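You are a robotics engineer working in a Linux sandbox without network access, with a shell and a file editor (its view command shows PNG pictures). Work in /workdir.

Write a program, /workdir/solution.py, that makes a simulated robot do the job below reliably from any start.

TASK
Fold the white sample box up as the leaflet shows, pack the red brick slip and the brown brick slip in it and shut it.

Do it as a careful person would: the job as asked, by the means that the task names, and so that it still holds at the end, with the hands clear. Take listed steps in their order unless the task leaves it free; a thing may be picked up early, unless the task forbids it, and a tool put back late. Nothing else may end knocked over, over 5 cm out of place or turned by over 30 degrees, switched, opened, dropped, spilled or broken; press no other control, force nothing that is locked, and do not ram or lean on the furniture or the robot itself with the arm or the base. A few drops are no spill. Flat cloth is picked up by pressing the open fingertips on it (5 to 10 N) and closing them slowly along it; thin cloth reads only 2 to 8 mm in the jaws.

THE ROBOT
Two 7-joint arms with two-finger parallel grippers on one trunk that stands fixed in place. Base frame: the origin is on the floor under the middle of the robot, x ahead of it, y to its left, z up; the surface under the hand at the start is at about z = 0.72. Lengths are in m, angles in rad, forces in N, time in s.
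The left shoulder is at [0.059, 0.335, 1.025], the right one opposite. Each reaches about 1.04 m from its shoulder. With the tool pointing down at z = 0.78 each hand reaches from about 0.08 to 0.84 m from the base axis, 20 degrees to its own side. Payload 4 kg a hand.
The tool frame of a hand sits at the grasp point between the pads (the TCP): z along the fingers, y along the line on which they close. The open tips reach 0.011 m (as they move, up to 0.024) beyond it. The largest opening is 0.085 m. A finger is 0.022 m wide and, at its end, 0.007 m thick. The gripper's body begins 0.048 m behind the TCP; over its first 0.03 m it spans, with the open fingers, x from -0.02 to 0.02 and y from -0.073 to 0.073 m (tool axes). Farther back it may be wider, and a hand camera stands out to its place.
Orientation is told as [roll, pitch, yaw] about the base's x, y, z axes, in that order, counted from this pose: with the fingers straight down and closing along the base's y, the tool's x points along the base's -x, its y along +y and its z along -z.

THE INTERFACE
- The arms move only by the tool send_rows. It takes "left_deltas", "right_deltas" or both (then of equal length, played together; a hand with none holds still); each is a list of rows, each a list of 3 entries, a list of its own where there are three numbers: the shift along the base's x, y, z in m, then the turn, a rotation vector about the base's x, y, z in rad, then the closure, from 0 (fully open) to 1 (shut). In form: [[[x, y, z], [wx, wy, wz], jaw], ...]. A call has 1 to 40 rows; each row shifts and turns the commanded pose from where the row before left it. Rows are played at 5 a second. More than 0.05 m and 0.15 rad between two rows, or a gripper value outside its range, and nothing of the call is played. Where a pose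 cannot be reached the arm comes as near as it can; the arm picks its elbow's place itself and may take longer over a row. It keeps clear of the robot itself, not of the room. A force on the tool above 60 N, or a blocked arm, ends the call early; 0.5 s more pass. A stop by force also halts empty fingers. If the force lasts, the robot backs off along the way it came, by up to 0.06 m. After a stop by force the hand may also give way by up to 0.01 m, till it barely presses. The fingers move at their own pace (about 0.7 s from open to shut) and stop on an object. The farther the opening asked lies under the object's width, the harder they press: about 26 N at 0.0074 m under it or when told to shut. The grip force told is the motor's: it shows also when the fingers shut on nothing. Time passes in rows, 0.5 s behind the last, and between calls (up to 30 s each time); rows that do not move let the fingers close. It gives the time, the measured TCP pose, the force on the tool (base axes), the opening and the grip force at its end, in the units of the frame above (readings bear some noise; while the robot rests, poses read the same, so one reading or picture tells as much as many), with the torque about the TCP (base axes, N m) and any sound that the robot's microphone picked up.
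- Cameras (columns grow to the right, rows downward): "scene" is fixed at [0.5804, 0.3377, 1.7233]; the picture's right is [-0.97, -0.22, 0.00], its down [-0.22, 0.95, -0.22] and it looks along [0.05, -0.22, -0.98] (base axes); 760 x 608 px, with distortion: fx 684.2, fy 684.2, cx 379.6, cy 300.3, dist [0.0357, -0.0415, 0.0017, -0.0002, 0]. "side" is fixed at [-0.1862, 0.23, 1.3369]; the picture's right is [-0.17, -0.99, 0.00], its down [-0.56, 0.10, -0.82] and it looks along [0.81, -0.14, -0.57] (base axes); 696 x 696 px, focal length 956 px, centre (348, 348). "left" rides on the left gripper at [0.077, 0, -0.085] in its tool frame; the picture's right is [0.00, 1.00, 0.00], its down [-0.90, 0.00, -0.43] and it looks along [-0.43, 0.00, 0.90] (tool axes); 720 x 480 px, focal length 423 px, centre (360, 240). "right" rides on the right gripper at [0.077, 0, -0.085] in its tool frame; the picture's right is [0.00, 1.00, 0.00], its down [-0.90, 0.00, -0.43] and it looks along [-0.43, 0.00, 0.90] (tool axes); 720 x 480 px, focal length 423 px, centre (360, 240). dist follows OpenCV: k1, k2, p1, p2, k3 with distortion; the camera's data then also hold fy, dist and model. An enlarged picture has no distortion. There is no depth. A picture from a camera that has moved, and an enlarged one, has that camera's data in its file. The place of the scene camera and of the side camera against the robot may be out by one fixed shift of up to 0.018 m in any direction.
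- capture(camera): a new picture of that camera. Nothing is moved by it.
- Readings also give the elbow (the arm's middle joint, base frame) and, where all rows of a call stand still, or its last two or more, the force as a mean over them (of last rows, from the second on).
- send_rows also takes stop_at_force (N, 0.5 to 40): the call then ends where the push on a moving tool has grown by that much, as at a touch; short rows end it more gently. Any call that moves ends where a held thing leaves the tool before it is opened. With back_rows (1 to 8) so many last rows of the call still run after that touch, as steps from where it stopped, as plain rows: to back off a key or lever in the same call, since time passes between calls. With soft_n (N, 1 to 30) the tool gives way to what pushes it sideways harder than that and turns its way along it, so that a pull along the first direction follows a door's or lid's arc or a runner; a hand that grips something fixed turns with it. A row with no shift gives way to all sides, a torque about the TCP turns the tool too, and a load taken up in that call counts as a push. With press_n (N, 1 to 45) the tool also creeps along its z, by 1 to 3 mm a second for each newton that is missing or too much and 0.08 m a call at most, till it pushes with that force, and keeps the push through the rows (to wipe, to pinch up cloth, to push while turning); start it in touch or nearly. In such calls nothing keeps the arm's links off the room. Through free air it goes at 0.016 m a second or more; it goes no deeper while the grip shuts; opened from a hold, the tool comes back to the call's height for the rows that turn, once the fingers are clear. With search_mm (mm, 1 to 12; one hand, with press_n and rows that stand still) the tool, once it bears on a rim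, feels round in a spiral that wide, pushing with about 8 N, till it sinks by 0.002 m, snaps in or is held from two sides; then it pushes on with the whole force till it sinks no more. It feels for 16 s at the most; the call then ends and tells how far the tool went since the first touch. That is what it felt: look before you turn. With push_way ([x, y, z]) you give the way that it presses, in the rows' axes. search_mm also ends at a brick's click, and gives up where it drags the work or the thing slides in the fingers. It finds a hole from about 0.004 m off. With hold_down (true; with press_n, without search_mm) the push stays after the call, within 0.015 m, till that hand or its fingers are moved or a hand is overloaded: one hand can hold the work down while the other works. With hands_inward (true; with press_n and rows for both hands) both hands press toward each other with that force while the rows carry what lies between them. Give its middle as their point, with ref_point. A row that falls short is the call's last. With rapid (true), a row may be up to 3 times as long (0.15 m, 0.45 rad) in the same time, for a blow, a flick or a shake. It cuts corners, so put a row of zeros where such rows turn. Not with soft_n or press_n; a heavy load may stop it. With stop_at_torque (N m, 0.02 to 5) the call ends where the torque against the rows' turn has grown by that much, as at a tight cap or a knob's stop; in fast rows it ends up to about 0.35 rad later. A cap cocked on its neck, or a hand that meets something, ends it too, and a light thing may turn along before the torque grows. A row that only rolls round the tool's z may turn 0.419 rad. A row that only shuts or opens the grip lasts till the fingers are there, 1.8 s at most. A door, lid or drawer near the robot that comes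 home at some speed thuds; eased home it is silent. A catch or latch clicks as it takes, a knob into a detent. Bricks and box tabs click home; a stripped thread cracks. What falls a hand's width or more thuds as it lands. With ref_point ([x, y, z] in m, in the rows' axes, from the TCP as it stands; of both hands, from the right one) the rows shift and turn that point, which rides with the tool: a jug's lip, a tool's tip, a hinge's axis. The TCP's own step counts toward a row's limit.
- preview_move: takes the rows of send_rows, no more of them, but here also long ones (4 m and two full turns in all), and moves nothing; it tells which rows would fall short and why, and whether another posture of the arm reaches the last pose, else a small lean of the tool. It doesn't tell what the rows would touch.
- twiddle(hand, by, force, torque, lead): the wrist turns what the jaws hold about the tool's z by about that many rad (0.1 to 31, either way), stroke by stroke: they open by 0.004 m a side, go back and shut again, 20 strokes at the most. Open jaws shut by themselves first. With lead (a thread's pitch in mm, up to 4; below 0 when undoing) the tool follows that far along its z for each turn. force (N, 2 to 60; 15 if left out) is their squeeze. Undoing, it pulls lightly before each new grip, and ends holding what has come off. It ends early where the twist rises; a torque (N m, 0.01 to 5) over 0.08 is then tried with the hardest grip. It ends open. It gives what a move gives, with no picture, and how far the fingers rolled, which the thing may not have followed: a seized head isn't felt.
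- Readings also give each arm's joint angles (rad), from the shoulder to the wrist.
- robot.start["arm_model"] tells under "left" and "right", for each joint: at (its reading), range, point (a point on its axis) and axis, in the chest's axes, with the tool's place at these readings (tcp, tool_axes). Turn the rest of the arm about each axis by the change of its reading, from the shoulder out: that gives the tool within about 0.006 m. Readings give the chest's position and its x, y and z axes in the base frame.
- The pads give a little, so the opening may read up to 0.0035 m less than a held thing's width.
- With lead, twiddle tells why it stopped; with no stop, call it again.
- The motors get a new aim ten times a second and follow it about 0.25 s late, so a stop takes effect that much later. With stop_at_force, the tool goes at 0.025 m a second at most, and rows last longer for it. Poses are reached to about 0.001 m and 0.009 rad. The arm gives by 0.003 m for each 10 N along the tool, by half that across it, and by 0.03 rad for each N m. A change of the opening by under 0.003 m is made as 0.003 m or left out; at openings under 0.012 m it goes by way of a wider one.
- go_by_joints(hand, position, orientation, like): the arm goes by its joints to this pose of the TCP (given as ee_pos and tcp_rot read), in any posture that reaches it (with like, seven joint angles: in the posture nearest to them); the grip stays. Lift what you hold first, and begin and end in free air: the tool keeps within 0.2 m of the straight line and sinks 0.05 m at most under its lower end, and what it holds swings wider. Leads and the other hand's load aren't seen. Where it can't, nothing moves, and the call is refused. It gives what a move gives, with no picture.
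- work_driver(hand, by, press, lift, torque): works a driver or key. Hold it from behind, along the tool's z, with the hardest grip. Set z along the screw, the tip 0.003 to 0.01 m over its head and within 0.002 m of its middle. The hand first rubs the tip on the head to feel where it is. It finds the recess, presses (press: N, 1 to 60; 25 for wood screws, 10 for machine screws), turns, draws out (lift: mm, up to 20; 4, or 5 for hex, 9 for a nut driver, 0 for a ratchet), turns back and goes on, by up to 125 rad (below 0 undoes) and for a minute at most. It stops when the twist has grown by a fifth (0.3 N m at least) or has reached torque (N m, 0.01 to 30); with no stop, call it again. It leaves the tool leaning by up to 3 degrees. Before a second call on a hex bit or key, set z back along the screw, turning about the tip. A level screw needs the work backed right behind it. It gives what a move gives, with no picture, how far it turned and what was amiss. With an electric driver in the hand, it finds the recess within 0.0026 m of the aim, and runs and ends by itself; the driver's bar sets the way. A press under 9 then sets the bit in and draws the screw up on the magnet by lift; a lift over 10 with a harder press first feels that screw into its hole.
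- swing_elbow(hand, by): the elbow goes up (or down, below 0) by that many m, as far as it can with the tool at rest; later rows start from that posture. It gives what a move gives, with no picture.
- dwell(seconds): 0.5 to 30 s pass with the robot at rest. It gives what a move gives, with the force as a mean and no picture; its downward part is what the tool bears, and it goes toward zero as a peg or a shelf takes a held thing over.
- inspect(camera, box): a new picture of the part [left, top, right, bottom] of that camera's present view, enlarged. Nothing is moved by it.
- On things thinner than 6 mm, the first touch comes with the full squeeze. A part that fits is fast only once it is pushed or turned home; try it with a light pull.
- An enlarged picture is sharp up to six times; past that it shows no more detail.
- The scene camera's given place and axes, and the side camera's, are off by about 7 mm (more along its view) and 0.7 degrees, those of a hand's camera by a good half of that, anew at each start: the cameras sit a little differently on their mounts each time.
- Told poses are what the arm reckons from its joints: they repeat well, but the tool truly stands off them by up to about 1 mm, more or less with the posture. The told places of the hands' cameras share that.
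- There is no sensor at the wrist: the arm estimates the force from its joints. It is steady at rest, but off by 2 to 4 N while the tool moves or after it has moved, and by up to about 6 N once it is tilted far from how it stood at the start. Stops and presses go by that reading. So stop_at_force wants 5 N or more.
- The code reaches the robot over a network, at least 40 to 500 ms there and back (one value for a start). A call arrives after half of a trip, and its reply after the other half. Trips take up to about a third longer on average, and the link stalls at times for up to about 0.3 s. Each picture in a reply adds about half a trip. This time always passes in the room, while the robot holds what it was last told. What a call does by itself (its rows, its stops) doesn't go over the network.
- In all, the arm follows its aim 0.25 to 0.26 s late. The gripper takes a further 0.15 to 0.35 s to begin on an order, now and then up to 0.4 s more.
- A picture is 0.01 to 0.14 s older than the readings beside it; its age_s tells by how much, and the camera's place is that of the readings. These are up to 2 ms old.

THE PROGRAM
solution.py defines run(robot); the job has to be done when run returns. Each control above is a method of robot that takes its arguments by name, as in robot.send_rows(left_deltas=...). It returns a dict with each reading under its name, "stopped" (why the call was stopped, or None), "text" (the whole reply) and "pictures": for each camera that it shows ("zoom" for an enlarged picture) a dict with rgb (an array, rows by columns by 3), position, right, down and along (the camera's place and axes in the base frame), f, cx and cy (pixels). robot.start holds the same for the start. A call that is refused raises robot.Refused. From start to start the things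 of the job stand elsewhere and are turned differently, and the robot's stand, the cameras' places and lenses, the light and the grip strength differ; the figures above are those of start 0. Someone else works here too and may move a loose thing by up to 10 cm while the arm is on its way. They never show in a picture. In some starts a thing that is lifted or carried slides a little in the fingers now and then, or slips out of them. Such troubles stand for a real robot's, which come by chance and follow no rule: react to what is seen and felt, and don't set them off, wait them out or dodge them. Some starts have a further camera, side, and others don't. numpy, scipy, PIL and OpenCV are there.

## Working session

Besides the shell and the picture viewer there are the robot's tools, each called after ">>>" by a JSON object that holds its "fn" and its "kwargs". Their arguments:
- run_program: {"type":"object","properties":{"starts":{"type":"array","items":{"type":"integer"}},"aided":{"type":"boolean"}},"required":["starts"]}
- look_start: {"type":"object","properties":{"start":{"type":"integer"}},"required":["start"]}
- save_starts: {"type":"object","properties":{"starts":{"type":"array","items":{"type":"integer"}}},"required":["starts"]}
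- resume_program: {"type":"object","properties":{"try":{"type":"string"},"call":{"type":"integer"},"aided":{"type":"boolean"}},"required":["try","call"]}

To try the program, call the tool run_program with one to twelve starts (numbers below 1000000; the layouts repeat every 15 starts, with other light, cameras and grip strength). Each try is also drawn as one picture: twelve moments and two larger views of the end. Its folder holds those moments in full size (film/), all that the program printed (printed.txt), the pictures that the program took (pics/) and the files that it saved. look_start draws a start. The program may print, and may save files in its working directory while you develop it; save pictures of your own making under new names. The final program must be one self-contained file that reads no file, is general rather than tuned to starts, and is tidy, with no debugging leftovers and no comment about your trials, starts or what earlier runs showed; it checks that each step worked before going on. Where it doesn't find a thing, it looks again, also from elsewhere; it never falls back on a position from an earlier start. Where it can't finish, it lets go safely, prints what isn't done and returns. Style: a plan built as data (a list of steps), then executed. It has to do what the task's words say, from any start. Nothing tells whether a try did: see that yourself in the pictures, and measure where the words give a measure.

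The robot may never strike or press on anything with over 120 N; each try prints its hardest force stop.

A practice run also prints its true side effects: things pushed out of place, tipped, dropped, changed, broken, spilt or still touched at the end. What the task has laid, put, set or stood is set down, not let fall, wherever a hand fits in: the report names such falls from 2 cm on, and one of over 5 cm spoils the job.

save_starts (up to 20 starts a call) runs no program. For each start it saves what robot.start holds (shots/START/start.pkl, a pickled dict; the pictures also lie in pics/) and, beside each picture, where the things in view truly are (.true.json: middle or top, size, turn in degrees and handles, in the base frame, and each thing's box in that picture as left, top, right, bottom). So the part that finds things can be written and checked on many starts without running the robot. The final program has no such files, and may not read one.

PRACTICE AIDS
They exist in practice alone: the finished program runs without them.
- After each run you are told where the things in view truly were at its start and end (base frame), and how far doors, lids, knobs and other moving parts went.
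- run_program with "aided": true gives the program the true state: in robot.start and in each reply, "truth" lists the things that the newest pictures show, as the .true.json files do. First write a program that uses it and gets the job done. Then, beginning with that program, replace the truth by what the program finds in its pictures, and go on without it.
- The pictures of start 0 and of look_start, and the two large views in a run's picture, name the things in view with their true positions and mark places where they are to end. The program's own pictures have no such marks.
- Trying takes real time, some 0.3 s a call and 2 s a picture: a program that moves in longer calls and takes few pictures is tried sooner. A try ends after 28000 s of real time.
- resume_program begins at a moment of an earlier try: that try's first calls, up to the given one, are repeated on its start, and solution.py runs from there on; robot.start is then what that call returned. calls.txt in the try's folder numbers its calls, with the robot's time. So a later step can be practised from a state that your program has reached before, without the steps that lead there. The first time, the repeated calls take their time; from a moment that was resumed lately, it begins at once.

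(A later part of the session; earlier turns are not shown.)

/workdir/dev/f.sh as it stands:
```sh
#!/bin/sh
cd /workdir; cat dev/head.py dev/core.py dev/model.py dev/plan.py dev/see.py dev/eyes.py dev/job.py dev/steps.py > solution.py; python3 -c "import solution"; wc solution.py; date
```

>>> {"fn": "run_program", "kwargs": {"starts": [7000,7064,7112,6048], "aided": true}}

```text
start 7000: the program ran to its end; ended at 62 s after 31 calls; force stops 0; side effects: none; picture: runs/104_start7000/film.png
truly, at the start (base frame, m): white sample box middle [0.546, 0.098, 0.721], turned -67.0 degrees; red brick slip middle [0.396, -0.067, 0.73], turned 7.0 degrees; white sample box inside top [0.548, 0.099, 0.723], turned -67.0 degrees; brown brick slip middle [0.563, -0.154, 0.73], turned 163.0 degrees; white sample box left side middle [0.506, 0.191, 0.721], turned to 0.0 degrees (shut 90.0, open 0.0); white sample box left back ear middle [0.592, 0.227, 0.721], turned to 0.0 degrees (shut 90.0, open 0.0); white sample box left front ear middle [0.419, 0.153, 0.721], turned to 0.0 degrees (shut 90.0, open 0.0); white sample box front wall middle [0.46, 0.061, 0.721], turned to -0.0 degrees (shut 90.0, open 0.0); white sample box back wall middle [0.632, 0.135, 0.721], turned to -0.0 degrees (shut 90.0, open 0.0); white sample box left lid wing middle [0.68, 0.255, 0.721], turned to 0.0 degrees (shut 90.0, open 0.0); white sample box wall top middle [0.439, 0.052, 0.721], turned to 0.0 degrees (shut 90.0, open 0.0); white sample box inner wall middle [0.418, 0.043, 0.721], turned to 0.0 degrees (shut 90.0, open 0.0); white sample box right front ear middle [0.499, -0.032, 0.721], turned to 0.0 degrees (shut 90.0, open 0.0); white sample box lid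 middle [0.714, 0.17, 0.721], turned to 0.0 degrees (shut 90.0, open 0.0); white sample box right side middle [0.586, 0.005, 0.721], turned to 0.0 degrees (shut 90.0, open 0.0); white sample box right back ear middle [0.671, 0.042, 0.721], turned to 0.0 degrees (shut 90.0, open 0.0)
truly, at the end (base frame, m): white sample box middle [0.546, 0.098, 0.721], turned -67.0 degrees; red brick slip middle [0.396, -0.067, 0.73], turned 7.0 degrees; white sample box inside top [0.548, 0.098, 0.723], turned -67.0 degrees; brown brick slip middle [0.563, -0.154, 0.73], turned 163.0 degrees; white sample box left back ear middle [0.59, 0.222, 0.739], turned to -36.8 degrees (shut 90.0, open 0.0); white sample box right side middle [0.586, 0.005, 0.722], turned to 0.2 degrees (shut 90.0, open 0.0); white sample box right front ear middle [0.499, -0.032, 0.722], turned to 0.0 degrees (shut 90.0, open 0.0); white sample box front wall middle [0.46, 0.061, 0.722], turned to 0.0 degrees (shut 90.0, open 0.0); white sample box wall top middle [0.439, 0.052, 0.722], turned to -0.0 degrees (shut 90.0, open 0.0); white sample box left lid wing middle [0.68, 0.254, 0.722], turned to -0.0 degrees (shut 90.0, open 0.0); white sample box left side middle [0.513, 0.175, 0.741], turned to 82.1 degrees (shut 90.0, open 0.0); white sample box inner wall middle [0.418, 0.043, 0.722], turned to -0.0 degrees (shut 90.0, open 0.0); white sample box left front ear middle [0.425, 0.153, 0.739], turned to -36.8 degrees (shut 90.0, open 0.0); white sample box right back ear middle [0.671, 0.041, 0.722], turned to 0.2 degrees (shut 90.0, open 0.0); white sample box back wall middle [0.633, 0.134, 0.722], turned to 0.0 degrees (shut 90.0, open 0.0); white sample box lid middle [0.714, 0.169, 0.722], turned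 to -0.0 degrees (shut 90.0, open 0.0)
truly, parts that move: white sample box left side turns from 90 (shut) to 0 (open) degrees: 0 at the start, 0 to 160.9 on the way, 82.1 at the end; white sample box left back ear turns from 90 (shut) to 0 (open) degrees: 0 at the start, -73.8 to 0.1 on the way, -36.8 at the end; white sample box left front ear turns from 90 (shut) to 0 (open) degrees: 0 at the start, -73.8 to 0 on the way, -36.8 at the end; white sample box front wall turns from 90 (shut) to 0 (open) degrees: -0 at the start, -0 to -0 on the way, 0 at the end; white sample box back wall turns from 90 (shut) to 0 (open) degrees: -0 at the start, -0 to 0.3 on the way, 0 at the end; white sample box left lid wing turns from 90 (shut) to 0 (open) degrees: 0 at the start, 0 to 0 on the way, -0 at the end; white sample box wall top turns from 90 (shut) to 0 (open) degrees: 0 at the start, 0 to 0 on the way, -0 at the end; white sample box inner wall turns from 90 (shut) to 0 (open) degrees: 0 at the start, 0 to 0 on the way, -0 at the end
True

start 7064: the program ran to its end; ended at 102 s after 50 calls; force stops 0; side effects: none; picture: runs/104_start7064/film.png
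truly, at the start (base frame, m): white sample box middle [0.623, 0.17, 0.721], turned -52.0 degrees; red brick slip middle [0.441, 0.029, 0.73], turned -149.0 degrees; white sample box inside top [0.625, 0.171, 0.723], turned -52.0 degrees; brown brick slip middle [0.747, -0.057, 0.73], turned 30.0 degrees; white sample box left side middle [0.561, 0.25, 0.721], turned to 0.0 degrees (shut 90.0, open 0.0); white sample box left back ear middle [0.635, 0.306, 0.721], turned to 0.0 degrees (shut 90.0, open 0.0); white sample box left front ear middle [0.486, 0.191, 0.721], turned to 0.0 degrees (shut 90.0, open 0.0); white sample box left lid wing middle [0.713, 0.356, 0.721], turned to 0.0 degrees (shut 90.0, open 0.0); white sample box back wall middle [0.697, 0.227, 0.721], turned to -0.0 degrees (shut 90.0, open 0.0); white sample box inner wall middle [0.513, 0.084, 0.721], turned to 0.0 degrees (shut 90.0, open 0.0); white sample box wall top middle [0.531, 0.098, 0.721], turned to 0.0 degrees (shut 90.0, open 0.0); white sample box right front ear middle [0.61, 0.032, 0.721], turned to 0.0 degrees (shut 90.0, open 0.0); white sample box front wall middle [0.549, 0.112, 0.721], turned to -0.0 degrees (shut 90.0, open 0.0); white sample box lid middle [0.767, 0.282, 0.721], turned to 0.0 degrees (shut 90.0, open 0.0); white sample box right side middle [0.685, 0.09, 0.721], turned to 0.0 degrees (shut 90.0, open 0.0); white sample box lid flap middle [0.834, 0.333, 0.721], turned to 0.0 degrees (shut 90.0, open 0.0)
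truly, at the end (base frame, m): white sample box middle [0.635, 0.153, 0.721], turned -53.0 degrees; red brick slip middle [0.416, 0.007, 0.73], turned 137.0 degrees; white sample box inside top [0.636, 0.154, 0.723], turned -53.0 degrees; brown brick slip middle [0.747, -0.057, 0.73], turned 30.0 degrees; white sample box left back ear middle [0.647, 0.284, 0.739], turned to -37.9 degrees (shut 90.0, open 0.0); white sample box left front ear middle [0.504, 0.178, 0.739], turned to -37.9 degrees (shut 90.0, open 0.0); white sample box inner wall middle [0.523, 0.069, 0.722], turned to 0.0 degrees (shut 90.0, open 0.0); white sample box wall top middle [0.541, 0.083, 0.722], turned to 0.0 degrees (shut 90.0, open 0.0); white sample box left lid wing middle [0.728, 0.337, 0.722], turned to -0.0 degrees (shut 90.0, open 0.0); white sample box front wall middle [0.56, 0.097, 0.722], turned to 0.1 degrees (shut 90.0, open 0.0); white sample box left side middle [0.585, 0.22, 0.741], turned to 84.0 degrees (shut 90.0, open 0.0); white sample box back wall middle [0.71, 0.209, 0.722], turned to 0.0 degrees (shut 90.0, open 0.0); white sample box lid middle [0.781, 0.262, 0.722], turned to -0.0 degrees (shut 90.0, open 0.0); white sample box right front ear middle [0.619, 0.015, 0.722], turned to 0.0 degrees (shut 90.0, open 0.0); white sample box lid flap middle [0.848, 0.312, 0.721], turned to -0.0 degrees (shut 90.0, open 0.0); white sample box right side middle [0.695, 0.072, 0.722], turned to 0.2 degrees (shut 90.0, open 0.0)
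truly, parts that move: white sample box left side turns from 90 (shut) to 0 (open) degrees: 0 at the start, 0 to 160.9 on the way, 84 at the end; white sample box left back ear turns from 90 (shut) to 0 (open) degrees: 0 at the start, -76.9 to 0.2 on the way, -37.9 at the end; white sample box left front ear turns from 90 (shut) to 0 (open) degrees: 0 at the start, -76.9 to 0 on the way, -37.9 at the end; white sample box left lid wing turns from 90 (shut) to 0 (open) degrees: 0 at the start, 0 to 0 on the way, -0 at the end; white sample box back wall turns from 90 (shut) to 0 (open) degrees: -0 at the start, -0 to 0.2 on the way, 0 at the end; white sample box inner wall turns from 90 (shut) to 0 (open) degrees: 0 at the start, 0 to 0 on the way, 0 at the end; white sample box wall top turns from 90 (shut) to 0 (open) degrees: 0 at the start, 0 to 0 on the way, 0 at the end; white sample box right front ear turns from 90 (shut) to 0 (open) degrees: 0 at the start, 0 to 0 on the way, 0 at the end
True

start 7112: the program ran to its end; ended at 66 s after 31 calls; force stops 0; side effects: none; picture: runs/104_start7112/film.png
truly, at the start (base frame, m): white sample box middle [0.596, 0.158, 0.721], turned -73.0 degrees; red brick slip middle [0.381, -0.023, 0.73], turned 143.0 degrees; white sample box inside top [0.598, 0.158, 0.723], turned -73.0 degrees; brown brick slip middle [0.522, -0.074, 0.73], turned 40.0 degrees; white sample box left side middle [0.566, 0.254, 0.721], turned to 0.0 degrees (shut 90.0, open 0.0); white sample box left front ear middle [0.475, 0.225, 0.721], turned to 0.0 degrees (shut 90.0, open 0.0); white sample box left back ear middle [0.654, 0.282, 0.721], turned to 0.0 degrees (shut 90.0, open 0.0); white sample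 box front wall middle [0.506, 0.129, 0.721], turned to -0.0 degrees (shut 90.0, open 0.0); white sample box back wall middle [0.685, 0.186, 0.721], turned to -0.0 degrees (shut 90.0, open 0.0); white sample box wall top middle [0.485, 0.123, 0.721], turned to 0.0 degrees (shut 90.0, open 0.0); white sample box left lid wing middle [0.745, 0.3, 0.721], turned to 0.0 degrees (shut 90.0, open 0.0); white sample box inner wall middle [0.463, 0.116, 0.721], turned to 0.0 degrees (shut 90.0, open 0.0); white sample box right front ear middle [0.536, 0.033, 0.721], turned to 0.0 degrees (shut 90.0, open 0.0); leaflet middle [0.806, -0.144, 0.853], turned -134.0 degrees; white sample box lid middle [0.77, 0.212, 0.721], turned to 0.0 degrees (shut 90.0, open 0.0); white sample box right side middle [0.626, 0.061, 0.721], turned to 0.0 degrees (shut 90.0, open 0.0)
truly, at the end (base frame, m): white sample box middle [0.596, 0.156, 0.721], turned -73.0 degrees; red brick slip middle [0.381, -0.023, 0.73], turned 143.0 degrees; white sample box inside top [0.598, 0.157, 0.723], turned -73.0 degrees; brown brick slip middle [0.522, -0.074, 0.73], turned 40.0 degrees; white sample box left back ear middle [0.651, 0.275, 0.739], turned to -37.7 degrees (shut 90.0, open 0.0); white sample box front wall middle [0.506, 0.128, 0.722], turned to 0.0 degrees (shut 90.0, open 0.0); white sample box wall top middle [0.485, 0.122, 0.722], turned to -0.0 degrees (shut 90.0, open 0.0); white sample box right front ear middle [0.535, 0.032, 0.722], turned to 0.0 degrees (shut 90.0, open 0.0); white sample box inner wall middle [0.463, 0.115, 0.722], turned to -0.0 degrees (shut 90.0, open 0.0); white sample box left lid wing middle [0.745, 0.299, 0.722], turned to -0.0 degrees (shut 90.0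, open 0.0); white sample box right side middle [0.626, 0.06, 0.722], turned to 0.1 degrees (shut 90.0, open 0.0); white sample box left front ear middle [0.481, 0.224, 0.739], turned to -37.7 degrees (shut 90.0, open 0.0); white sample box left side middle [0.571, 0.236, 0.741], turned to 83.6 degrees (shut 90.0, open 0.0); white sample box back wall middle [0.685, 0.184, 0.722], turned to 0.0 degrees (shut 90.0, open 0.0); white sample box lid middle [0.77, 0.21, 0.722], turned to -0.0 degrees (shut 90.0, open 0.0); white sample box right back ear middle [0.715, 0.088, 0.722], turned to 0.2 degrees (shut 90.0, open 0.0)
truly, parts that move: white sample box left side turns from 90 (shut) to 0 (open) degrees: 0 at the start, 0 to 161.1 on the way, 83.6 at the end; white sample box left front ear turns from 90 (shut) to 0 (open) degrees: 0 at the start, -77.9 to 0 on the way, -37.7 at the end; white sample box left back ear turns from 90 (shut) to 0 (open) degrees: 0 at the start, -77.9 to 0.1 on the way, -37.7 at the end; white sample box front wall turns from 90 (shut) to 0 (open) degrees: -0 at the start, -0 to -0 on the way, 0 at the end; white sample box back wall turns from 90 (shut) to 0 (open) degrees: -0 at the start, -0 to 0.2 on the way, 0 at the end; white sample box wall top turns from 90 (shut) to 0 (open) degrees: 0 at the start, 0 to 0 on the way, -0 at the end; white sample box left lid wing turns from 90 (shut) to 0 (open) degrees: 0 at the start, 0 to 0 on the way, -0 at the end; white sample box inner wall turns from 90 (shut) to 0 (open) degrees: 0 at the start, 0 to 0 on the way, -0 at the end
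True

start 6048: the program ran to its end; ended at 95 s after 54 calls; force stops 0; side effects: none; picture: runs/104_start6048/film.png
truly, at the start (base frame, m): white sample box middle [0.565, 0.07, 0.721], turned -60.0 degrees; red brick slip middle [0.367, -0.01, 0.73], turned -78.0 degrees; white sample box inside top [0.567, 0.071, 0.723], turned -60.0 degrees; brown brick slip middle [0.52, -0.137, 0.73], turned 169.0 degrees; white sample box left side middle [0.514, 0.157, 0.721], turned to 0.0 degrees (shut 90.0, open 0.0); white sample box left back ear middle [0.595, 0.204, 0.721], turned to 0.0 degrees (shut 90.0, open 0.0); white sample box left front ear middle [0.432, 0.109, 0.721], turned to 0.0 degrees (shut 90.0, open 0.0); white sample box back wall middle [0.646, 0.117, 0.721], turned to -0.0 degrees (shut 90.0, open 0.0); white sample box right front ear middle [0.534, -0.065, 0.721], turned to 0.0 degrees (shut 90.0, open 0.0); white sample box front wall middle [0.484, 0.023, 0.721], turned to -0.0 degrees (shut 90.0, open 0.0); white sample box left lid wing middle [0.679, 0.242, 0.721], turned to 0.0 degrees (shut 90.0, open 0.0); white sample box wall top middle [0.464, 0.011, 0.721], turned to 0.0 degrees (shut 90.0, open 0.0); white sample box inner wall middle [0.445, 0.0, 0.721], turned to 0.0 degrees (shut 90.0, open 0.0); white sample box right side middle [0.616, -0.018, 0.721], turned to 0.0 degrees (shut 90.0, open 0.0); white sample box lid middle [0.723, 0.162, 0.721], turned to 0.0 degrees (shut 90.0, open 0.0); white sample box right back ear middle [0.696, 0.03, 0.721], turned to 0.0 degrees (shut 90.0, open 0.0)
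truly, at the end (base frame, m): white sample box middle [0.565, 0.069, 0.722], turned -60.0 degrees; red brick slip middle [0.335, -0.047, 0.73], turned -63.0 degrees; white sample box inside top [0.567, 0.07, 0.723], turned -60.0 degrees; brown brick slip middle [0.524, -0.185, 0.73], turned 169.0 degrees; white sample box left back ear middle [0.593, 0.198, 0.739], turned to -36.6 degrees (shut 90.0, open 0.0); white sample box right side middle [0.616, -0.018, 0.722], turned to 0.2 degrees (shut 90.0, open 0.0); white sample box right front ear middle [0.534, -0.065, 0.722], turned to 0.0 degrees (shut 90.0, open 0.0); white sample box left lid wing middle [0.679, 0.241, 0.722], turned to -0.0 degrees (shut 90.0, open 0.0); white sample box front wall middle [0.484, 0.022, 0.722], turned to 0.0 degrees (shut 90.0, open 0.0); white sample box left side middle [0.523, 0.142, 0.741], turned to 81.9 degrees (shut 90.0, open 0.0); white sample box wall top middle [0.464, 0.011, 0.722], turned to -0.0 degrees (shut 90.0, open 0.0); white sample box inner wall middle [0.445, 0.0, 0.722], turned to -0.0 degrees (shut 90.0, open 0.0); white sample box right back ear middle [0.696, 0.029, 0.722], turned to 0.2 degrees (shut 90.0, open 0.0); white sample box back wall middle [0.646, 0.116, 0.722], turned to 0.0 degrees (shut 90.0, open 0.0); white sample box left front ear middle [0.438, 0.11, 0.739], turned to -36.6 degrees (shut 90.0, open 0.0); white sample box lid middle [0.723, 0.161, 0.722], turned to -0.0 degrees (shut 90.0, open 0.0)
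truly, parts that move: white sample box left side turns from 90 (shut) to 0 (open) degrees: 0 at the start, 0 to 160.9 on the way, 81.9 at the end; white sample box left back ear turns from 90 (shut) to 0 (open) degrees: 0 at the start, -73.6 to 0.1 on the way, -36.6 at the end; white sample box left front ear turns from 90 (shut) to 0 (open) degrees: 0 at the start, -73.5 to 0 on the way, -36.6 at the end; white sample box back wall turns from 90 (shut) to 0 (open) degrees: -0 at the start, -0 to 0.3 on the way, 0 at the end; white sample box right front ear turns from 90 (shut) to 0 (open) degrees: 0 at the start, 0 to 0 on the way, 0 at the end; white sample box front wall turns from 90 (shut) to 0 (open) degrees: -0 at the start, -0 to -0 on the way, 0 at the end; white sample box left lid wing turns from 90 (shut) to 0 (open) degrees: 0 at the start, 0 to 0 on the way, -0 at the end; white sample box wall top turns from 90 (shut) to 0 (open) degrees: 0 at the start, 0 to 0 on the way, -0 at the end
True
```

```bash
cd /workdir; cp dev/final_099.py solution.py; for n in 7000 7064 7112 6048; do echo $n; sed -n '/== fold the left/,$p' runs/104_start$n/log.txt | grep -E 'share left|take_hold|raise_flap:126' | cut -c1-130; done
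```

```text
7000
  share left [-140,0,2] [0,1,113] hold [25,0,10] [16,-28,-30] room 35
 #20 t=39 take_hold:1221 l[-138,0,0] F[-3,-1,12] w0 r[25,-1,8] F[5,1,35] w0  
 #21 t=41 raise_flap:1263 l[-131,-1,0] F[-20,-1,4] w0 r[25,0,8] F[5,2,35] w0  
 #22 t=42 raise_flap:1266 l[-112,-1,23] F[0,1,0] w0 r[25,0,8] F[5,1,35] w0  ls=2
 #24 t=46 raise_flap:1263 l[-131,-2,1] F[-22,0,1] w0 r[25,0,8] F[5,2,35] w0  
 #25 t=48 raise_flap:1266 l[-123,-2,24] F[-20,-1,6] w0 r[25,0,8] F[6,2,35] w0  ls=39
7064
  share left [-140,0,2] [-1,1,128] hold [25,0,10] [0,-32,-120] room 37
 #36 t=69 take_hold:1221 l[-139,0,0] F[-2,-1,9] w0 r[24,0,8] F[7,2,25] w0  
 #37 t=71 raise_flap:1263 l[-128,-1,1] F[-16,-3,0] w0 r[25,0,8] F[7,2,25] w0  
 #38 t=73 raise_flap:1266 l[-108,-1,24] F[-1,-1,1] w0 r[26,0,8] F[9,2,26] w0  
 #40 t=77 raise_flap:1263 l[-127,0,1] F[-21,-1,2] w0 r[26,0,8] F[9,2,26] w0  Y=155
 #41 t=79 raise_flap:1266 l[-107,-2,23] F[0,0,-1] w0 r[27,0,8] F[10,1,27] w0  ls=2 X=634
 #43 t=83 raise_flap:1263 l[-127,0,1] F[-21,-2,2] w0 r[26,0,8] F[11,1,27] w0  Y=153
 #44 t=85 raise_flap:1266 l[-120,0,23] F[-19,-1,6] w0 r[26,0,8] F[12,1,26] w0  ls=37
7112
  share left [-140,0,2] [0,1,108] hold [25,0,10] [0,-32,-120] room 37
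 #20 t=39 take_hold:1221 l[-139,-1,0] F[-1,-3,7] w0 r[25,-1,8] F[6,2,31] w0  
 #21 t=41 raise_flap:1263 l[-132,-2,0] F[-19,-1,1] w0 r[25,0,8] F[7,1,31] w0  
 #22 t=43 raise_flap:1266 l[-111,-3,22] F[3,-1,0] w0 r[26,0,8] F[8,1,31] w0  ls=5
 #24 t=47 raise_flap:1263 l[-132,-1,0] F[-22,-2,3] w0 r[25,0,8] F[8,1,31] w0  
 #25 t=49 raise_flap:1266 l[-122,-1,23] F[-16,-2,8] w0 r[25,0,8] F[8,1,31] w0  ls=42 Y=156
6048
  share left [-140,0,2] [2,2,120] hold [25,0,10] [16,-28,-30] room 36
 #40 t=67 take_hold:1221 l[-140,0,-0] F[-1,0,6] w0 r[25,-1,8] F[6,1,33] w0  
 #41 t=69 raise_flap:1263 l[-130,0,0] F[-18,-1,2] w0 r[25,0,8] F[7,0,34] w0  
 #42 t=70 raise_flap:1266 l[-111,0,24] F[-2,1,1] w0 r[25,0,8] F[8,0,34] w0  
 #44 t=74 raise_flap:1263 l[-130,-1,0] F[-21,-2,1] w0 r[25,0,8] F[7,0,33] w0  
 #45 t=76 raise_flap:1266 l[-110,0,23] F[-2,-1,-0] w0 r[25,0,8] F[7,0,34] w0  ls=3
 #47 t=80 raise_flap:1263 l[-130,-1,1] F[-21,-2,3] w0 r[25,0,8] F[8,1,34] w0  
 #48 t=81 raise_flap:1266 l[-121,0,24] F[-20,-2,6] w0 r[25,0,8] F[8,1,33] w0  ls=41
```

```bash
cd /workdir; dev/f.sh; grep -n '.\{121,\}' solution.py; cp solution.py dev/final_105.py; diff dev/final_099.py solution.py; ls runs | grep -c start8[0-9][0-9][0-9]
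```

```text
  1973  13148 102715 solution.py
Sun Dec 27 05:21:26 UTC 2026
1236,1237c1236,1237
<     def raise_flap(self, name, reach, first, along, grip, spots, bends):
<         """Lifts a flat flap by its edge and pushes it on through the given bends.
---
>     def raise_flap(self, name, reach, along, grip, spots, bends):
>         """Lifts a flat flap by its edge, more firmly if the finger slides off, and pushes it on through some bends.
1265c1265
<         self.take_hold(hand, shifted(land, HOVER * UP), hold, grip / 4 * out - 42 * UP,
---
>         self.take_hold(hand, shifted(land, HOVER * UP), hold, 0.45 * grip * out - 42 * UP,
1267,1275c1267,1279
<         ground = arms.pose(hand)[2] - TABLE
<         arms.move({hand: [stroke(reach + 1, 0, 2, -4), stroke(reach, 0, grip, -3)]}, step=5)
<         self.follow(holder)
<         root += vec(*flat_out) * felt((arms.pose(hand)[:3] - point(reach, 0)) @ out)
<         arms.move({hand: [by_edge(first, angle, 0, grip) for angle in (7, 15, 24, 34)]}, step=6)
<         self.follow(holder)
<         below, squeeze = first * np.sin(np.radians(10)), grip * 0.85 * first / reach
<         way = [stroke(reach + 7, first / 2), stroke(reach + 7, 2),
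<                stroke(reach + 3, 0, 0, -2), stroke(reach, 0, squeeze, -2)]
---
>         ground, idle = arms.pose(hand)[2] - TABLE, arms.force(hand)
>         for squeeze in grip + vec(0, 2, 4, 5):
>             arms.move({hand: [stroke(reach + 1, 0, 2, -4), stroke(reach, 0, squeeze, -3)]}, step=5)
>             self.follow(holder)
>             root += vec(*flat_out) * felt((arms.pose(hand)[:3] - point(reach, 0)) @ out)
>             arms.move({hand: [by_edge(reach, angle, 0, squeeze) for angle in (7, 15, 24, 34)]}, step=6)
>             self.follow(holder)
>             way = [stroke(reach + 7, reach / 2), stroke(reach + 7, 2)]
>             if (arms.force(hand) - idle) @ out > 5:
>                 break
>             arms.move({hand: way + [stroke(reach + 7, 0, 0, -4)]}, step=8)
>         below, squeeze = reach * np.sin(np.radians(10)), 0.85 * grip
>         way += [stroke(reach + 3, 0, 0, -2), stroke(reach, 0, squeeze, -2)]
1295c1299
<         hand, stroke = self.raise_flap(name, reach, reach, along, grip, spots, bends)
---
>         hand, stroke = self.raise_flap(name, reach, along, grip, spots, bends)
0
```

>>> {"fn": "run_program", "kwargs": {"starts": [8000,8016,8032,8048,8064,8080,8096,8112,8128,8144]}}

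```text
start 8000: the program ran to its end; ended at 515 s after 262 calls; force stops 0; side effects: none; picture: runs/105_start8000/film.png
truly, at the start (base frame, m): white sample box middle [0.547, 0.174, 0.721], turned -63.0 degrees; red brick slip middle [0.359, 0.036, 0.73], turned 14.0 degrees; white sample box inside top [0.548, 0.175, 0.723], turned -63.0 degrees; brown brick slip middle [0.58, -0.096, 0.73], turned -95.0 degrees; white sample box right front ear middle [0.509, 0.041, 0.721], turned to 0.0 degrees (shut 90.0, open 0.0); white sample box left side middle [0.5, 0.264, 0.721], turned to 0.0 degrees (shut 90.0, open 0.0); white sample box left front ear middle [0.416, 0.22, 0.721], turned to 0.0 degrees (shut 90.0, open 0.0); white sample box right side middle [0.593, 0.084, 0.721], turned to 0.0 degrees (shut 90.0, open 0.0); white sample box left back ear middle [0.583, 0.306, 0.721], turned to 0.0 degrees (shut 90.0, open 0.0); white sample box front wall middle [0.463, 0.131, 0.721], turned to -0.0 degrees (shut 90.0, open 0.0); white sample box wall top middle [0.443, 0.12, 0.721], turned to 0.0 degrees (shut 90.0, open 0.0); white sample box back wall middle [0.63, 0.217, 0.721], turned to -0.0 degrees (shut 90.0, open 0.0); white sample box inner wall middle [0.423, 0.11, 0.721], turned to 0.0 degrees (shut 90.0, open 0.0); white sample box left lid wing middle [0.668, 0.34, 0.721], turned to 0.0 degrees (shut 90.0, open 0.0); white sample box right back ear middle [0.676, 0.127, 0.721], turned to 0.0 degrees (shut 90.0, open 0.0); white sample box lid middle [0.708, 0.258, 0.721], turned to 0.0 degrees (shut 90.0, open 0.0)
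truly, at the end (base frame, m): white sample box middle [0.386, 0.068, 0.721], turned -59.0 degrees; red brick slip middle [0.375, 0.103, 0.733], turned 29.0 degrees; white sample box inside top [0.388, 0.069, 0.723], turned -59.0 degrees; brown brick slip middle [0.405, 0.043, 0.733], turned -150.0 degrees; white sample box wall top middle [0.325, 0.031, 0.761], turned to 87.9 degrees (shut 90.0, open 0.0); white sample box right front ear middle [0.355, -0.018, 0.741], turned to 89.5 degrees (shut 90.0, open 0.0); white sample box front wall middle [0.323, 0.029, 0.741], turned to 89.2 degrees (shut 90.0, open 0.0); white sample box inner wall middle [0.329, 0.033, 0.742], turned to 91.1 degrees (shut 90.0, open 0.0); white sample box lid flap middle [0.332, 0.035, 0.739], turned to 87.5 degrees (shut 90.0, open 0.0); white sample box left back ear middle [0.416, 0.155, 0.741], turned to 89.5 degrees (shut 90.0, open 0.0); white sample box lid middle [0.391, 0.07, 0.757], turned to 92.6 degrees (shut 90.0, open 0.0); white sample box left front ear middle [0.296, 0.08, 0.741], turned to 89.5 degrees (shut 90.0, open 0.0); white sample box right lid wing middle [0.429, 0.004, 0.743], turned to 90.8 degrees (shut 90.0, open 0.0); white sample box right side middle [0.429, -0.002, 0.741], turned to 89.3 degrees (shut 90.0, open 0.0); white sample box back wall middle [0.45, 0.106, 0.741], turned to 90.0 degrees (shut 90.0, open 0.0); white sample box left lid wing middle [0.349, 0.136, 0.743], turned to 88.8 degrees (shut 90.0, open 0.0)
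truly, parts that move: white sample box right front ear turns from 90 (shut) to 0 (open) degrees: 0 at the start, -78.9 to 158.7 on the way, 89.5 at the end; white sample box left side turns from 90 (shut) to 0 (open) degrees: 0 at the start, 0 to 160.3 on the way, 89.1 at the end; white sample box left front ear turns from 90 (shut) to 0 (open) degrees: 0 at the start, -72.1 to 156.4 on the way, 89.5 at the end; white sample box right side turns from 90 (shut) to 0 (open) degrees: 0 at the start, 0 to 161.5 on the way, 89.3 at the end; white sample box left back ear turns from 90 (shut) to 0 (open) degrees: 0 at the start, -72 to 164.4 on the way, 89.5 at the end; white sample box front wall turns from 90 (shut) to 0 (open) degrees: -0 at the start, -0.1 to 90.8 on the way, 89.2 at the end; white sample box wall top turns from 90 (shut) to 0 (open) degrees: 0 at the start, 0 to 91.3 on the way, 87.9 at the end; white sample box back wall turns from 90 (shut) to 0 (open) degrees: -0 at the start, -0.7 to 90.6 on the way, 90 at the end
The box is packed and shut.

start 8016: the program ran to its end; ended at 627 s after 264 calls; force stops 0; side effects: none; picture: runs/105_start8016/film.png
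truly, at the start (base frame, m): white sample box middle [0.594, 0.032, 0.721], turned -42.0 degrees; red brick slip middle [0.327, 0.013, 0.73], turned 174.0 degrees; white sample box inside top [0.595, 0.033, 0.723], turned -42.0 degrees; brown brick slip middle [0.497, -0.154, 0.73], turned -8.0 degrees; white sample box inner wall middle [0.5, -0.071, 0.721], turned to 0.0 degrees (shut 90.0, open 0.0); white sample box right front ear middle [0.605, -0.106, 0.721], turned to 0.0 degrees (shut 90.0, open 0.0); white sample box wall top middle [0.515, -0.055, 0.721], turned to 0.0 degrees (shut 90.0, open 0.0); white sample box front wall middle [0.531, -0.038, 0.721], turned to -0.0 degrees (shut 90.0, open 0.0); white sample box right side middle [0.669, -0.036, 0.721], turned to 0.0 degrees (shut 90.0, open 0.0); white sample box left front ear middle [0.455, 0.029, 0.721], turned to 0.0 degrees (shut 90.0, open 0.0); white sample box left back ear middle [0.581, 0.168, 0.722], turned to 0.0 degrees (shut 90.0, open 0.0); white sample box left side middle [0.519, 0.1, 0.721], turned to -0.0 degrees (shut 90.0, open 0.0); white sample box left lid wing middle [0.649, 0.23, 0.721], turned to 0.0 degrees (shut 90.0, open 0.0); leaflet middle [0.847, -0.081, 0.853], turned -138.0 degrees; white sample box right back ear middle [0.731, 0.033, 0.722], turned to 0.0 degrees (shut 90.0, open 0.0); white sample box back wall middle [0.656, 0.101, 0.721], turned to -0.0 degrees (shut 90.0, open 0.0)
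truly, at the end (base frame, m): white sample box middle [0.407, 0.023, 0.721], turned -60.0 degrees; red brick slip middle [0.394, 0.059, 0.733], turned -150.0 degrees; white sample box inside top [0.408, 0.024, 0.723], turned -60.0 degrees; brown brick slip middle [0.43, 0.0, 0.733], turned 31.0 degrees; white sample box left back ear middle [0.438, 0.11, 0.741], turned to 89.7 degrees (shut 90.0, open 0.0); white sample box right back ear middle [0.498, 0.007, 0.741], turned to 89.7 degrees (shut 90.0, open 0.0); white sample box right lid wing middle [0.448, -0.042, 0.743], turned to 92.3 degrees (shut 90.0, open 0.0); white sample box right side middle [0.448, -0.048, 0.741], turned to 89.3 degrees (shut 90.0, open 0.0); white sample box back wall middle [0.471, 0.06, 0.741], turned to 90.4 degrees (shut 90.0, open 0.0); white sample box left lid wing middle [0.37, 0.091, 0.743], turned to 90.5 degrees (shut 90.0, open 0.0); white sample box left side middle [0.365, 0.093, 0.741], turned to 89.3 degrees (shut 90.0, open 0.0); white sample box lid middle [0.411, 0.025, 0.757], turned to 92.3 degrees (shut 90.0, open 0.0); white sample box right front ear middle [0.375, -0.063, 0.741], turned to 89.5 degrees (shut 90.0, open 0.0); white sample box wall top middle [0.346, -0.013, 0.761], turned to 86.8 degrees (shut 90.0, open 0.0); white sample box left front ear middle [0.317, 0.036, 0.741], turned to 89.5 degrees (shut 90.0, open 0.0); white sample box inner wall middle [0.349, -0.011, 0.742], turned to 92.2 degrees (shut 90.0, open 0.0)
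truly, parts that move: white sample box inner wall turns from 90 (shut) to 0 (open) degrees: 0 at the start, 0 to 125.2 on the way, 92.2 at the end; white sample box right front ear turns from 90 (shut) to 0 (open) degrees: 0 at the start, -77 to 158.5 on the way, 89.5 at the end; white sample box wall top turns from 90 (shut) to 0 (open) degrees: 0 at the start, 0 to 90.7 on the way, 86.8 at the end; white sample box front wall turns from 90 (shut) to 0 (open) degrees: -0 at the start, -0.1 to 91 on the way, 89.2 at the end; white sample box right side turns from 90 (shut) to 0 (open) degrees: 0 at the start, 0 to 161 on the way, 89.3 at the end; white sample box left front ear turns from 90 (shut) to 0 (open) degrees: 0 at the start, -75 to 152.2 on the way, 89.5 at the end; white sample box left back ear turns from 90 (shut) to 0 (open) degrees: 0 at the start, -75 to 161 on the way, 89.7 at the end; white sample box left side turns from 90 (shut) to 0 (open) degrees: -0 at the start, -0 to 160.6 on the way, 89.3 at the end
The box is packed and shut.

start 8032: the program ran to its end; ended at 557 s after 262 calls; force stops 0; side effects: none; picture: runs/105_start8032/film.png
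truly, at the start (base frame, m): white sample box middle [0.568, 0.129, 0.721], turned -18.0 degrees; red brick slip middle [0.374, 0.018, 0.73], turned 18.0 degrees; white sample box inside top [0.568, 0.13, 0.723], turned -18.0 degrees; brown brick slip middle [0.508, -0.111, 0.73], turned 176.0 degrees; white sample box left lid wing middle [0.536, 0.332, 0.721], turned to 0.0 degrees (shut 90.0, open 0.0); white sample box left back ear middle [0.5, 0.248, 0.721], turned to 0.0 degrees (shut 90.0, open 0.0); white sample box lid middle [0.623, 0.302, 0.721], turned to 0.0 degrees (shut 90.0, open 0.0); white sample box lid flap middle [0.648, 0.382, 0.721], turned to 0.0 degrees (shut 90.0, open 0.0); white sample box back wall middle [0.596, 0.218, 0.721], turned to -0.0 degrees (shut 90.0, open 0.0); white sample box left side middle [0.471, 0.159, 0.721], turned to 0.0 degrees (shut 90.0, open 0.0); white sample box inner wall middle [0.526, -0.004, 0.721], turned to 0.0 degrees (shut 90.0, open 0.0); white sample box right lid wing middle [0.711, 0.277, 0.721], turned to 0.0 degrees (shut 90.0, open 0.0); white sample box wall top middle [0.532, 0.017, 0.721], turned to 0.0 degrees (shut 90.0, open 0.0); white sample box front wall middle [0.539, 0.039, 0.721], turned to -0.0 degrees (shut 90.0, open 0.0); white sample box left front ear middle [0.443, 0.069, 0.721], turned to 0.0 degrees (shut 90.0, open 0.0); white sample box right back ear middle [0.692, 0.187, 0.721], turned to 0.0 degrees (shut 90.0, open 0.0)
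truly, at the end (base frame, m): white sample box middle [0.398, 0.085, 0.721], turned -58.0 degrees; red brick slip middle [0.386, 0.116, 0.733], turned 32.0 degrees; white sample box inside top [0.399, 0.086, 0.723], turned -58.0 degrees; brown brick slip middle [0.421, 0.064, 0.733], turned -147.0 degrees; white sample box right lid wing middle [0.442, 0.023, 0.747], turned to 91.7 degrees (shut 90.0, open 0.0); white sample box left back ear middle [0.426, 0.174, 0.741], turned to 89.2 degrees (shut 90.0, open 0.0); white sample box right side middle [0.441, 0.016, 0.741], turned to 89.3 degrees (shut 90.0, open 0.0); white sample box right back ear middle [0.489, 0.073, 0.741], turned to 89.2 degrees (shut 90.0, open 0.0); white sample box lid middle [0.404, 0.089, 0.762], turned to 92.3 degrees (shut 90.0, open 0.0); white sample box left lid wing middle [0.36, 0.153, 0.747], turned to 90.0 degrees (shut 90.0, open 0.0); white sample box back wall middle [0.461, 0.126, 0.741], turned to 86.6 degrees (shut 90.0, open 0.0); white sample box left side middle [0.354, 0.154, 0.741], turned to 89.4 degrees (shut 90.0, open 0.0); white sample box right front ear middle [0.368, -0.001, 0.741], turned to 89.5 degrees (shut 90.0, open 0.0); white sample box wall top middle [0.338, 0.047, 0.761], turned to 88.6 degrees (shut 90.0, open 0.0); white sample box lid flap middle [0.345, 0.052, 0.748], turned to 86.7 degrees (shut 90.0, open 0.0); white sample box inner wall middle [0.341, 0.049, 0.741], turned to 90.3 degrees (shut 90.0, open 0.0)
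truly, parts that move: white sample box left lid wing turns from 90 (shut) to 0 (open) degrees: 0 at the start, 0 to 172 on the way, 90 at the end; white sample box left back ear turns from 90 (shut) to 0 (open) degrees: 0 at the start, -74.8 to 162.9 on the way, 89.2 at the end; white sample box lid turns from 90 (shut) to 0 (open) degrees: 0 at the start, -0.2 to 92.3 on the way, 92.3 at the end; white sample box lid flap turns from 90 (shut) to 0 (open) degrees: 0 at the start, 0 to 131.5 on the way, 86.7 at the end; white sample box back wall turns from 90 (shut) to 0 (open) degrees: -0 at the start, -0.9 to 90.6 on the way, 86.6 at the end; white sample box left side turns from 90 (shut) to 0 (open) degrees: 0 at the start, 0 to 160.6 on the way, 89.4 at the end; white sample box inner wall turns from 90 (shut) to 0 (open) degrees: 0 at the start, 0 to 124.6 on the way, 90.3 at the end; white sample box right lid wing turns from 90 (shut) to 0 (open) degrees: 0 at the start, 0 to 172 on the way, 91.7 at the end
The box is packed and shut.

start 8048: the program ran to its end; ended at 623 s after 271 calls; force stops 0; side effects: none; picture: runs/105_start8048/film.png
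truly, at the start (base frame, m): white sample box middle [0.598, 0.118, 0.721], turned -68.0 degrees; red brick slip middle [0.431, 0.007, 0.73], turned -78.0 degrees; white sample box inside top [0.6, 0.119, 0.723], turned -68.0 degrees; brown brick slip middle [0.524, -0.139, 0.73], turned -172.0 degrees; white sample box right front ear middle [0.547, -0.01, 0.721], turned to 0.0 degrees (shut 90.0, open 0.0); white sample box left front ear middle [0.473, 0.177, 0.721], turned to 0.0 degrees (shut 90.0, open 0.0); white sample box left side middle [0.561, 0.212, 0.721], turned to 0.0 degrees (shut 90.0, open 0.0); white sample box right side middle [0.635, 0.024, 0.721], turned to 0.0 degrees (shut 90.0, open 0.0); white sample box left back ear middle [0.648, 0.246, 0.721], turned to 0.0 degrees (shut 90.0, open 0.0); white sample box front wall middle [0.511, 0.084, 0.721], turned to -0.0 degrees (shut 90.0, open 0.0); white sample box inner wall middle [0.469, 0.067, 0.721], turned to 0.0 degrees (shut 90.0, open 0.0); white sample box wall top middle [0.49, 0.075, 0.721], turned to 0.0 degrees (shut 90.0, open 0.0); white sample box back wall middle [0.686, 0.153, 0.721], turned to -0.0 degrees (shut 90.0, open 0.0); white sample box left lid wing middle [0.737, 0.271, 0.721], turned to 0.0 degrees (shut 90.0, open 0.0); white sample box right back ear middle [0.722, 0.058, 0.721], turned to 0.0 degrees (shut 90.0, open 0.0); white sample box lid middle [0.768, 0.185, 0.721], turned to 0.0 degrees (shut 90.0, open 0.0)
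truly, at the end (base frame, m): white sample box middle [0.445, -0.025, 0.721], turned -40.0 degrees; red brick slip middle [0.42, -0.001, 0.733], turned 48.0 degrees; white sample box inside top [0.446, -0.024, 0.723], turned -40.0 degrees; brown brick slip middle [0.474, -0.041, 0.733], turned -130.0 degrees; white sample box wall top middle [0.399, -0.08, 0.761], turned to 89.9 degrees (shut 90.0, open 0.0); white sample box front wall middle [0.397, -0.082, 0.741], turned to 89.2 degrees (shut 90.0, open 0.0); white sample box lid flap middle [0.404, -0.073, 0.743], turned to 85.3 degrees (shut 90.0, open 0.0); white sample box inner wall middle [0.401, -0.077, 0.741], turned to 89.0 degrees (shut 90.0, open 0.0); white sample box left front ear middle [0.355, -0.042, 0.741], turned to 89.5 degrees (shut 90.0, open 0.0); white sample box lid middle [0.449, -0.02, 0.759], turned to 94.0 degrees (shut 90.0, open 0.0); white sample box right front ear middle [0.443, -0.116, 0.741], turned to 89.5 degrees (shut 90.0, open 0.0); white sample box left back ear middle [0.445, 0.067, 0.741], turned to 89.2 degrees (shut 90.0, open 0.0); white sample box left lid wing middle [0.389, 0.028, 0.745], turned to 89.9 degrees (shut 90.0, open 0.0); white sample box left side middle [0.382, 0.027, 0.741], turned to 89.6 degrees (shut 90.0, open 0.0); white sample box back wall middle [0.493, 0.032, 0.741], turned to 86.8 degrees (shut 90.0, open 0.0); white sample box right lid wing middle [0.506, -0.071, 0.745], turned to 92.9 degrees (shut 90.0, open 0.0)
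truly, parts that move: white sample box right front ear turns from 90 (shut) to 0 (open) degrees: 0 at the start, -78.9 to 151.1 on the way, 89.5 at the end; white sample box left front ear turns from 90 (shut) to 0 (open) degrees: 0 at the start, -76.8 to 145.5 on the way, 89.5 at the end; white sample box left side turns from 90 (shut) to 0 (open) degrees: 0 at the start, 0 to 160.9 on the way, 89.6 at the end; white sample box right side turns from 90 (shut) to 0 (open) degrees: 0 at the start, 0 to 161.4 on the way, 89.6 at the end; white sample box left back ear turns from 90 (shut) to 0 (open) degrees: 0 at the start, -76.8 to 158.9 on the way, 89.2 at the end; white sample box front wall turns from 90 (shut) to 0 (open) degrees: -0 at the start, -0.1 to 90.7 on the way, 89.2 at the end; white sample box inner wall turns from 90 (shut) to 0 (open) degrees: 0 at the start, 0 to 125 on the way, 89 at the end; white sample box wall top turns from 90 (shut) to 0 (open) degrees: 0 at the start, 0 to 94.5 on the way, 89.9 at the end
The box is packed and shut.

start 8064: the program ran to its end; ended at 588 s after 268 calls; force stops 0; side effects: none; picture: runs/105_start8064/film.png
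truly, at the start (base frame, m): white sample box middle [0.61, 0.088, 0.721], turned -47.0 degrees; red brick slip middle [0.414, -0.013, 0.73], turned -154.0 degrees; white sample box inside top [0.611, 0.089, 0.723], turned -47.0 degrees; brown brick slip middle [0.532, -0.107, 0.73], turned 170.0 degrees; white sample box left back ear middle [0.608, 0.225, 0.721], turned to 0.0 degrees (shut 90.0, open 0.0); white sample box left side middle [0.54, 0.162, 0.721], turned to 0.0 degrees (shut 90.0, open 0.0); white sample box left lid wing middle [0.681, 0.282, 0.721], turned to 0.0 degrees (shut 90.0, open 0.0); white sample box left front ear middle [0.472, 0.096, 0.721], turned to 0.0 degrees (shut 90.0, open 0.0); white sample box back wall middle [0.678, 0.153, 0.721], turned to -0.0 degrees (shut 90.0, open 0.0); white sample box right front ear middle [0.61, -0.05, 0.721], turned to 0.0 degrees (shut 90.0, open 0.0); white sample box inner wall middle [0.509, -0.007, 0.721], turned to 0.0 degrees (shut 90.0, open 0.0); white sample box wall top middle [0.525, 0.008, 0.721], turned to 0.0 degrees (shut 90.0, open 0.0); white sample box lid middle [0.742, 0.213, 0.721], turned to 0.0 degrees (shut 90.0, open 0.0); white sample box front wall middle [0.542, 0.024, 0.721], turned to -0.0 degrees (shut 90.0, open 0.0); white sample box lid flap middle [0.804, 0.271, 0.721], turned to 0.0 degrees (shut 90.0, open 0.0); white sample box right side middle [0.679, 0.015, 0.721], turned to 0.0 degrees (shut 90.0, open 0.0)
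truly, at the end (base frame, m): white sample box middle [0.412, 0.04, 0.721], turned -58.0 degrees; red brick slip middle [0.396, 0.072, 0.733], turned -149.0 degrees; white sample box inside top [0.414, 0.041, 0.723], turned -58.0 degrees; brown brick slip middle [0.433, 0.016, 0.733], turned -148.0 degrees; white sample box left back ear middle [0.441, 0.128, 0.741], turned to 89.2 degrees (shut 90.0, open 0.0); white sample box right back ear middle [0.504, 0.028, 0.741], turned to 89.2 degrees (shut 90.0, open 0.0); white sample box right lid wing middle [0.457, -0.022, 0.745], turned to 91.9 degrees (shut 90.0, open 0.0); white sample box right side middle [0.455, -0.029, 0.741], turned to 89.5 degrees (shut 90.0, open 0.0); white sample box back wall middle [0.476, 0.08, 0.741], turned to 86.8 degrees (shut 90.0, open 0.0); white sample box left lid wing middle [0.375, 0.108, 0.745], turned to 89.9 degrees (shut 90.0, open 0.0); white sample box left side middle [0.369, 0.11, 0.741], turned to 89.5 degrees (shut 90.0, open 0.0); white sample box lid middle [0.418, 0.044, 0.759], turned to 94.0 degrees (shut 90.0, open 0.0); white sample box right front ear middle [0.382, -0.046, 0.741], turned to 89.5 degrees (shut 90.0, open 0.0); white sample box wall top middle [0.352, 0.003, 0.761], turned to 90.1 degrees (shut 90.0, open 0.0); white sample box lid flap middle [0.359, 0.007, 0.743], turned to 85.3 degrees (shut 90.0, open 0.0); white sample box left front ear middle [0.321, 0.051, 0.741], turned to 89.5 degrees (shut 90.0, open 0.0)
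truly, parts that move: white sample box left back ear turns from 90 (shut) to 0 (open) degrees: 0 at the start, -72.3 to 161.6 on the way, 89.2 at the end; white sample box left side turns from 90 (shut) to 0 (open) degrees: 0 at the start, 0 to 160.3 on the way, 89.5 at the end; white sample box left lid wing turns from 90 (shut) to 0 (open) degrees: 0 at the start, 0 to 172 on the way, 89.9 at the end; white sample box left front ear turns from 90 (shut) to 0 (open) degrees: 0 at the start, -72.2 to 152 on the way, 89.5 at the end; white sample box back wall turns from 90 (shut) to 0 (open) degrees: -0 at the start, -0.9 to 90.6 on the way, 86.8 at the end; white sample box right front ear turns from 90 (shut) to 0 (open) degrees: 0 at the start, -75.3 to 154.5 on the way, 89.5 at the end; white sample box inner wall turns from 90 (shut) to 0 (open) degrees: 0 at the start, 0 to 128.8 on the way, 88.9 at the end; white sample box wall top turns from 90 (shut) to 0 (open) degrees: 0 at the start, 0 to 93.8 on the way, 90.1 at the end
The box is packed and shut.

start 8080: the program ran to its end; ended at 675 s after 263 calls; force stops 0; side effects: none; picture: runs/105_start8080/film.png
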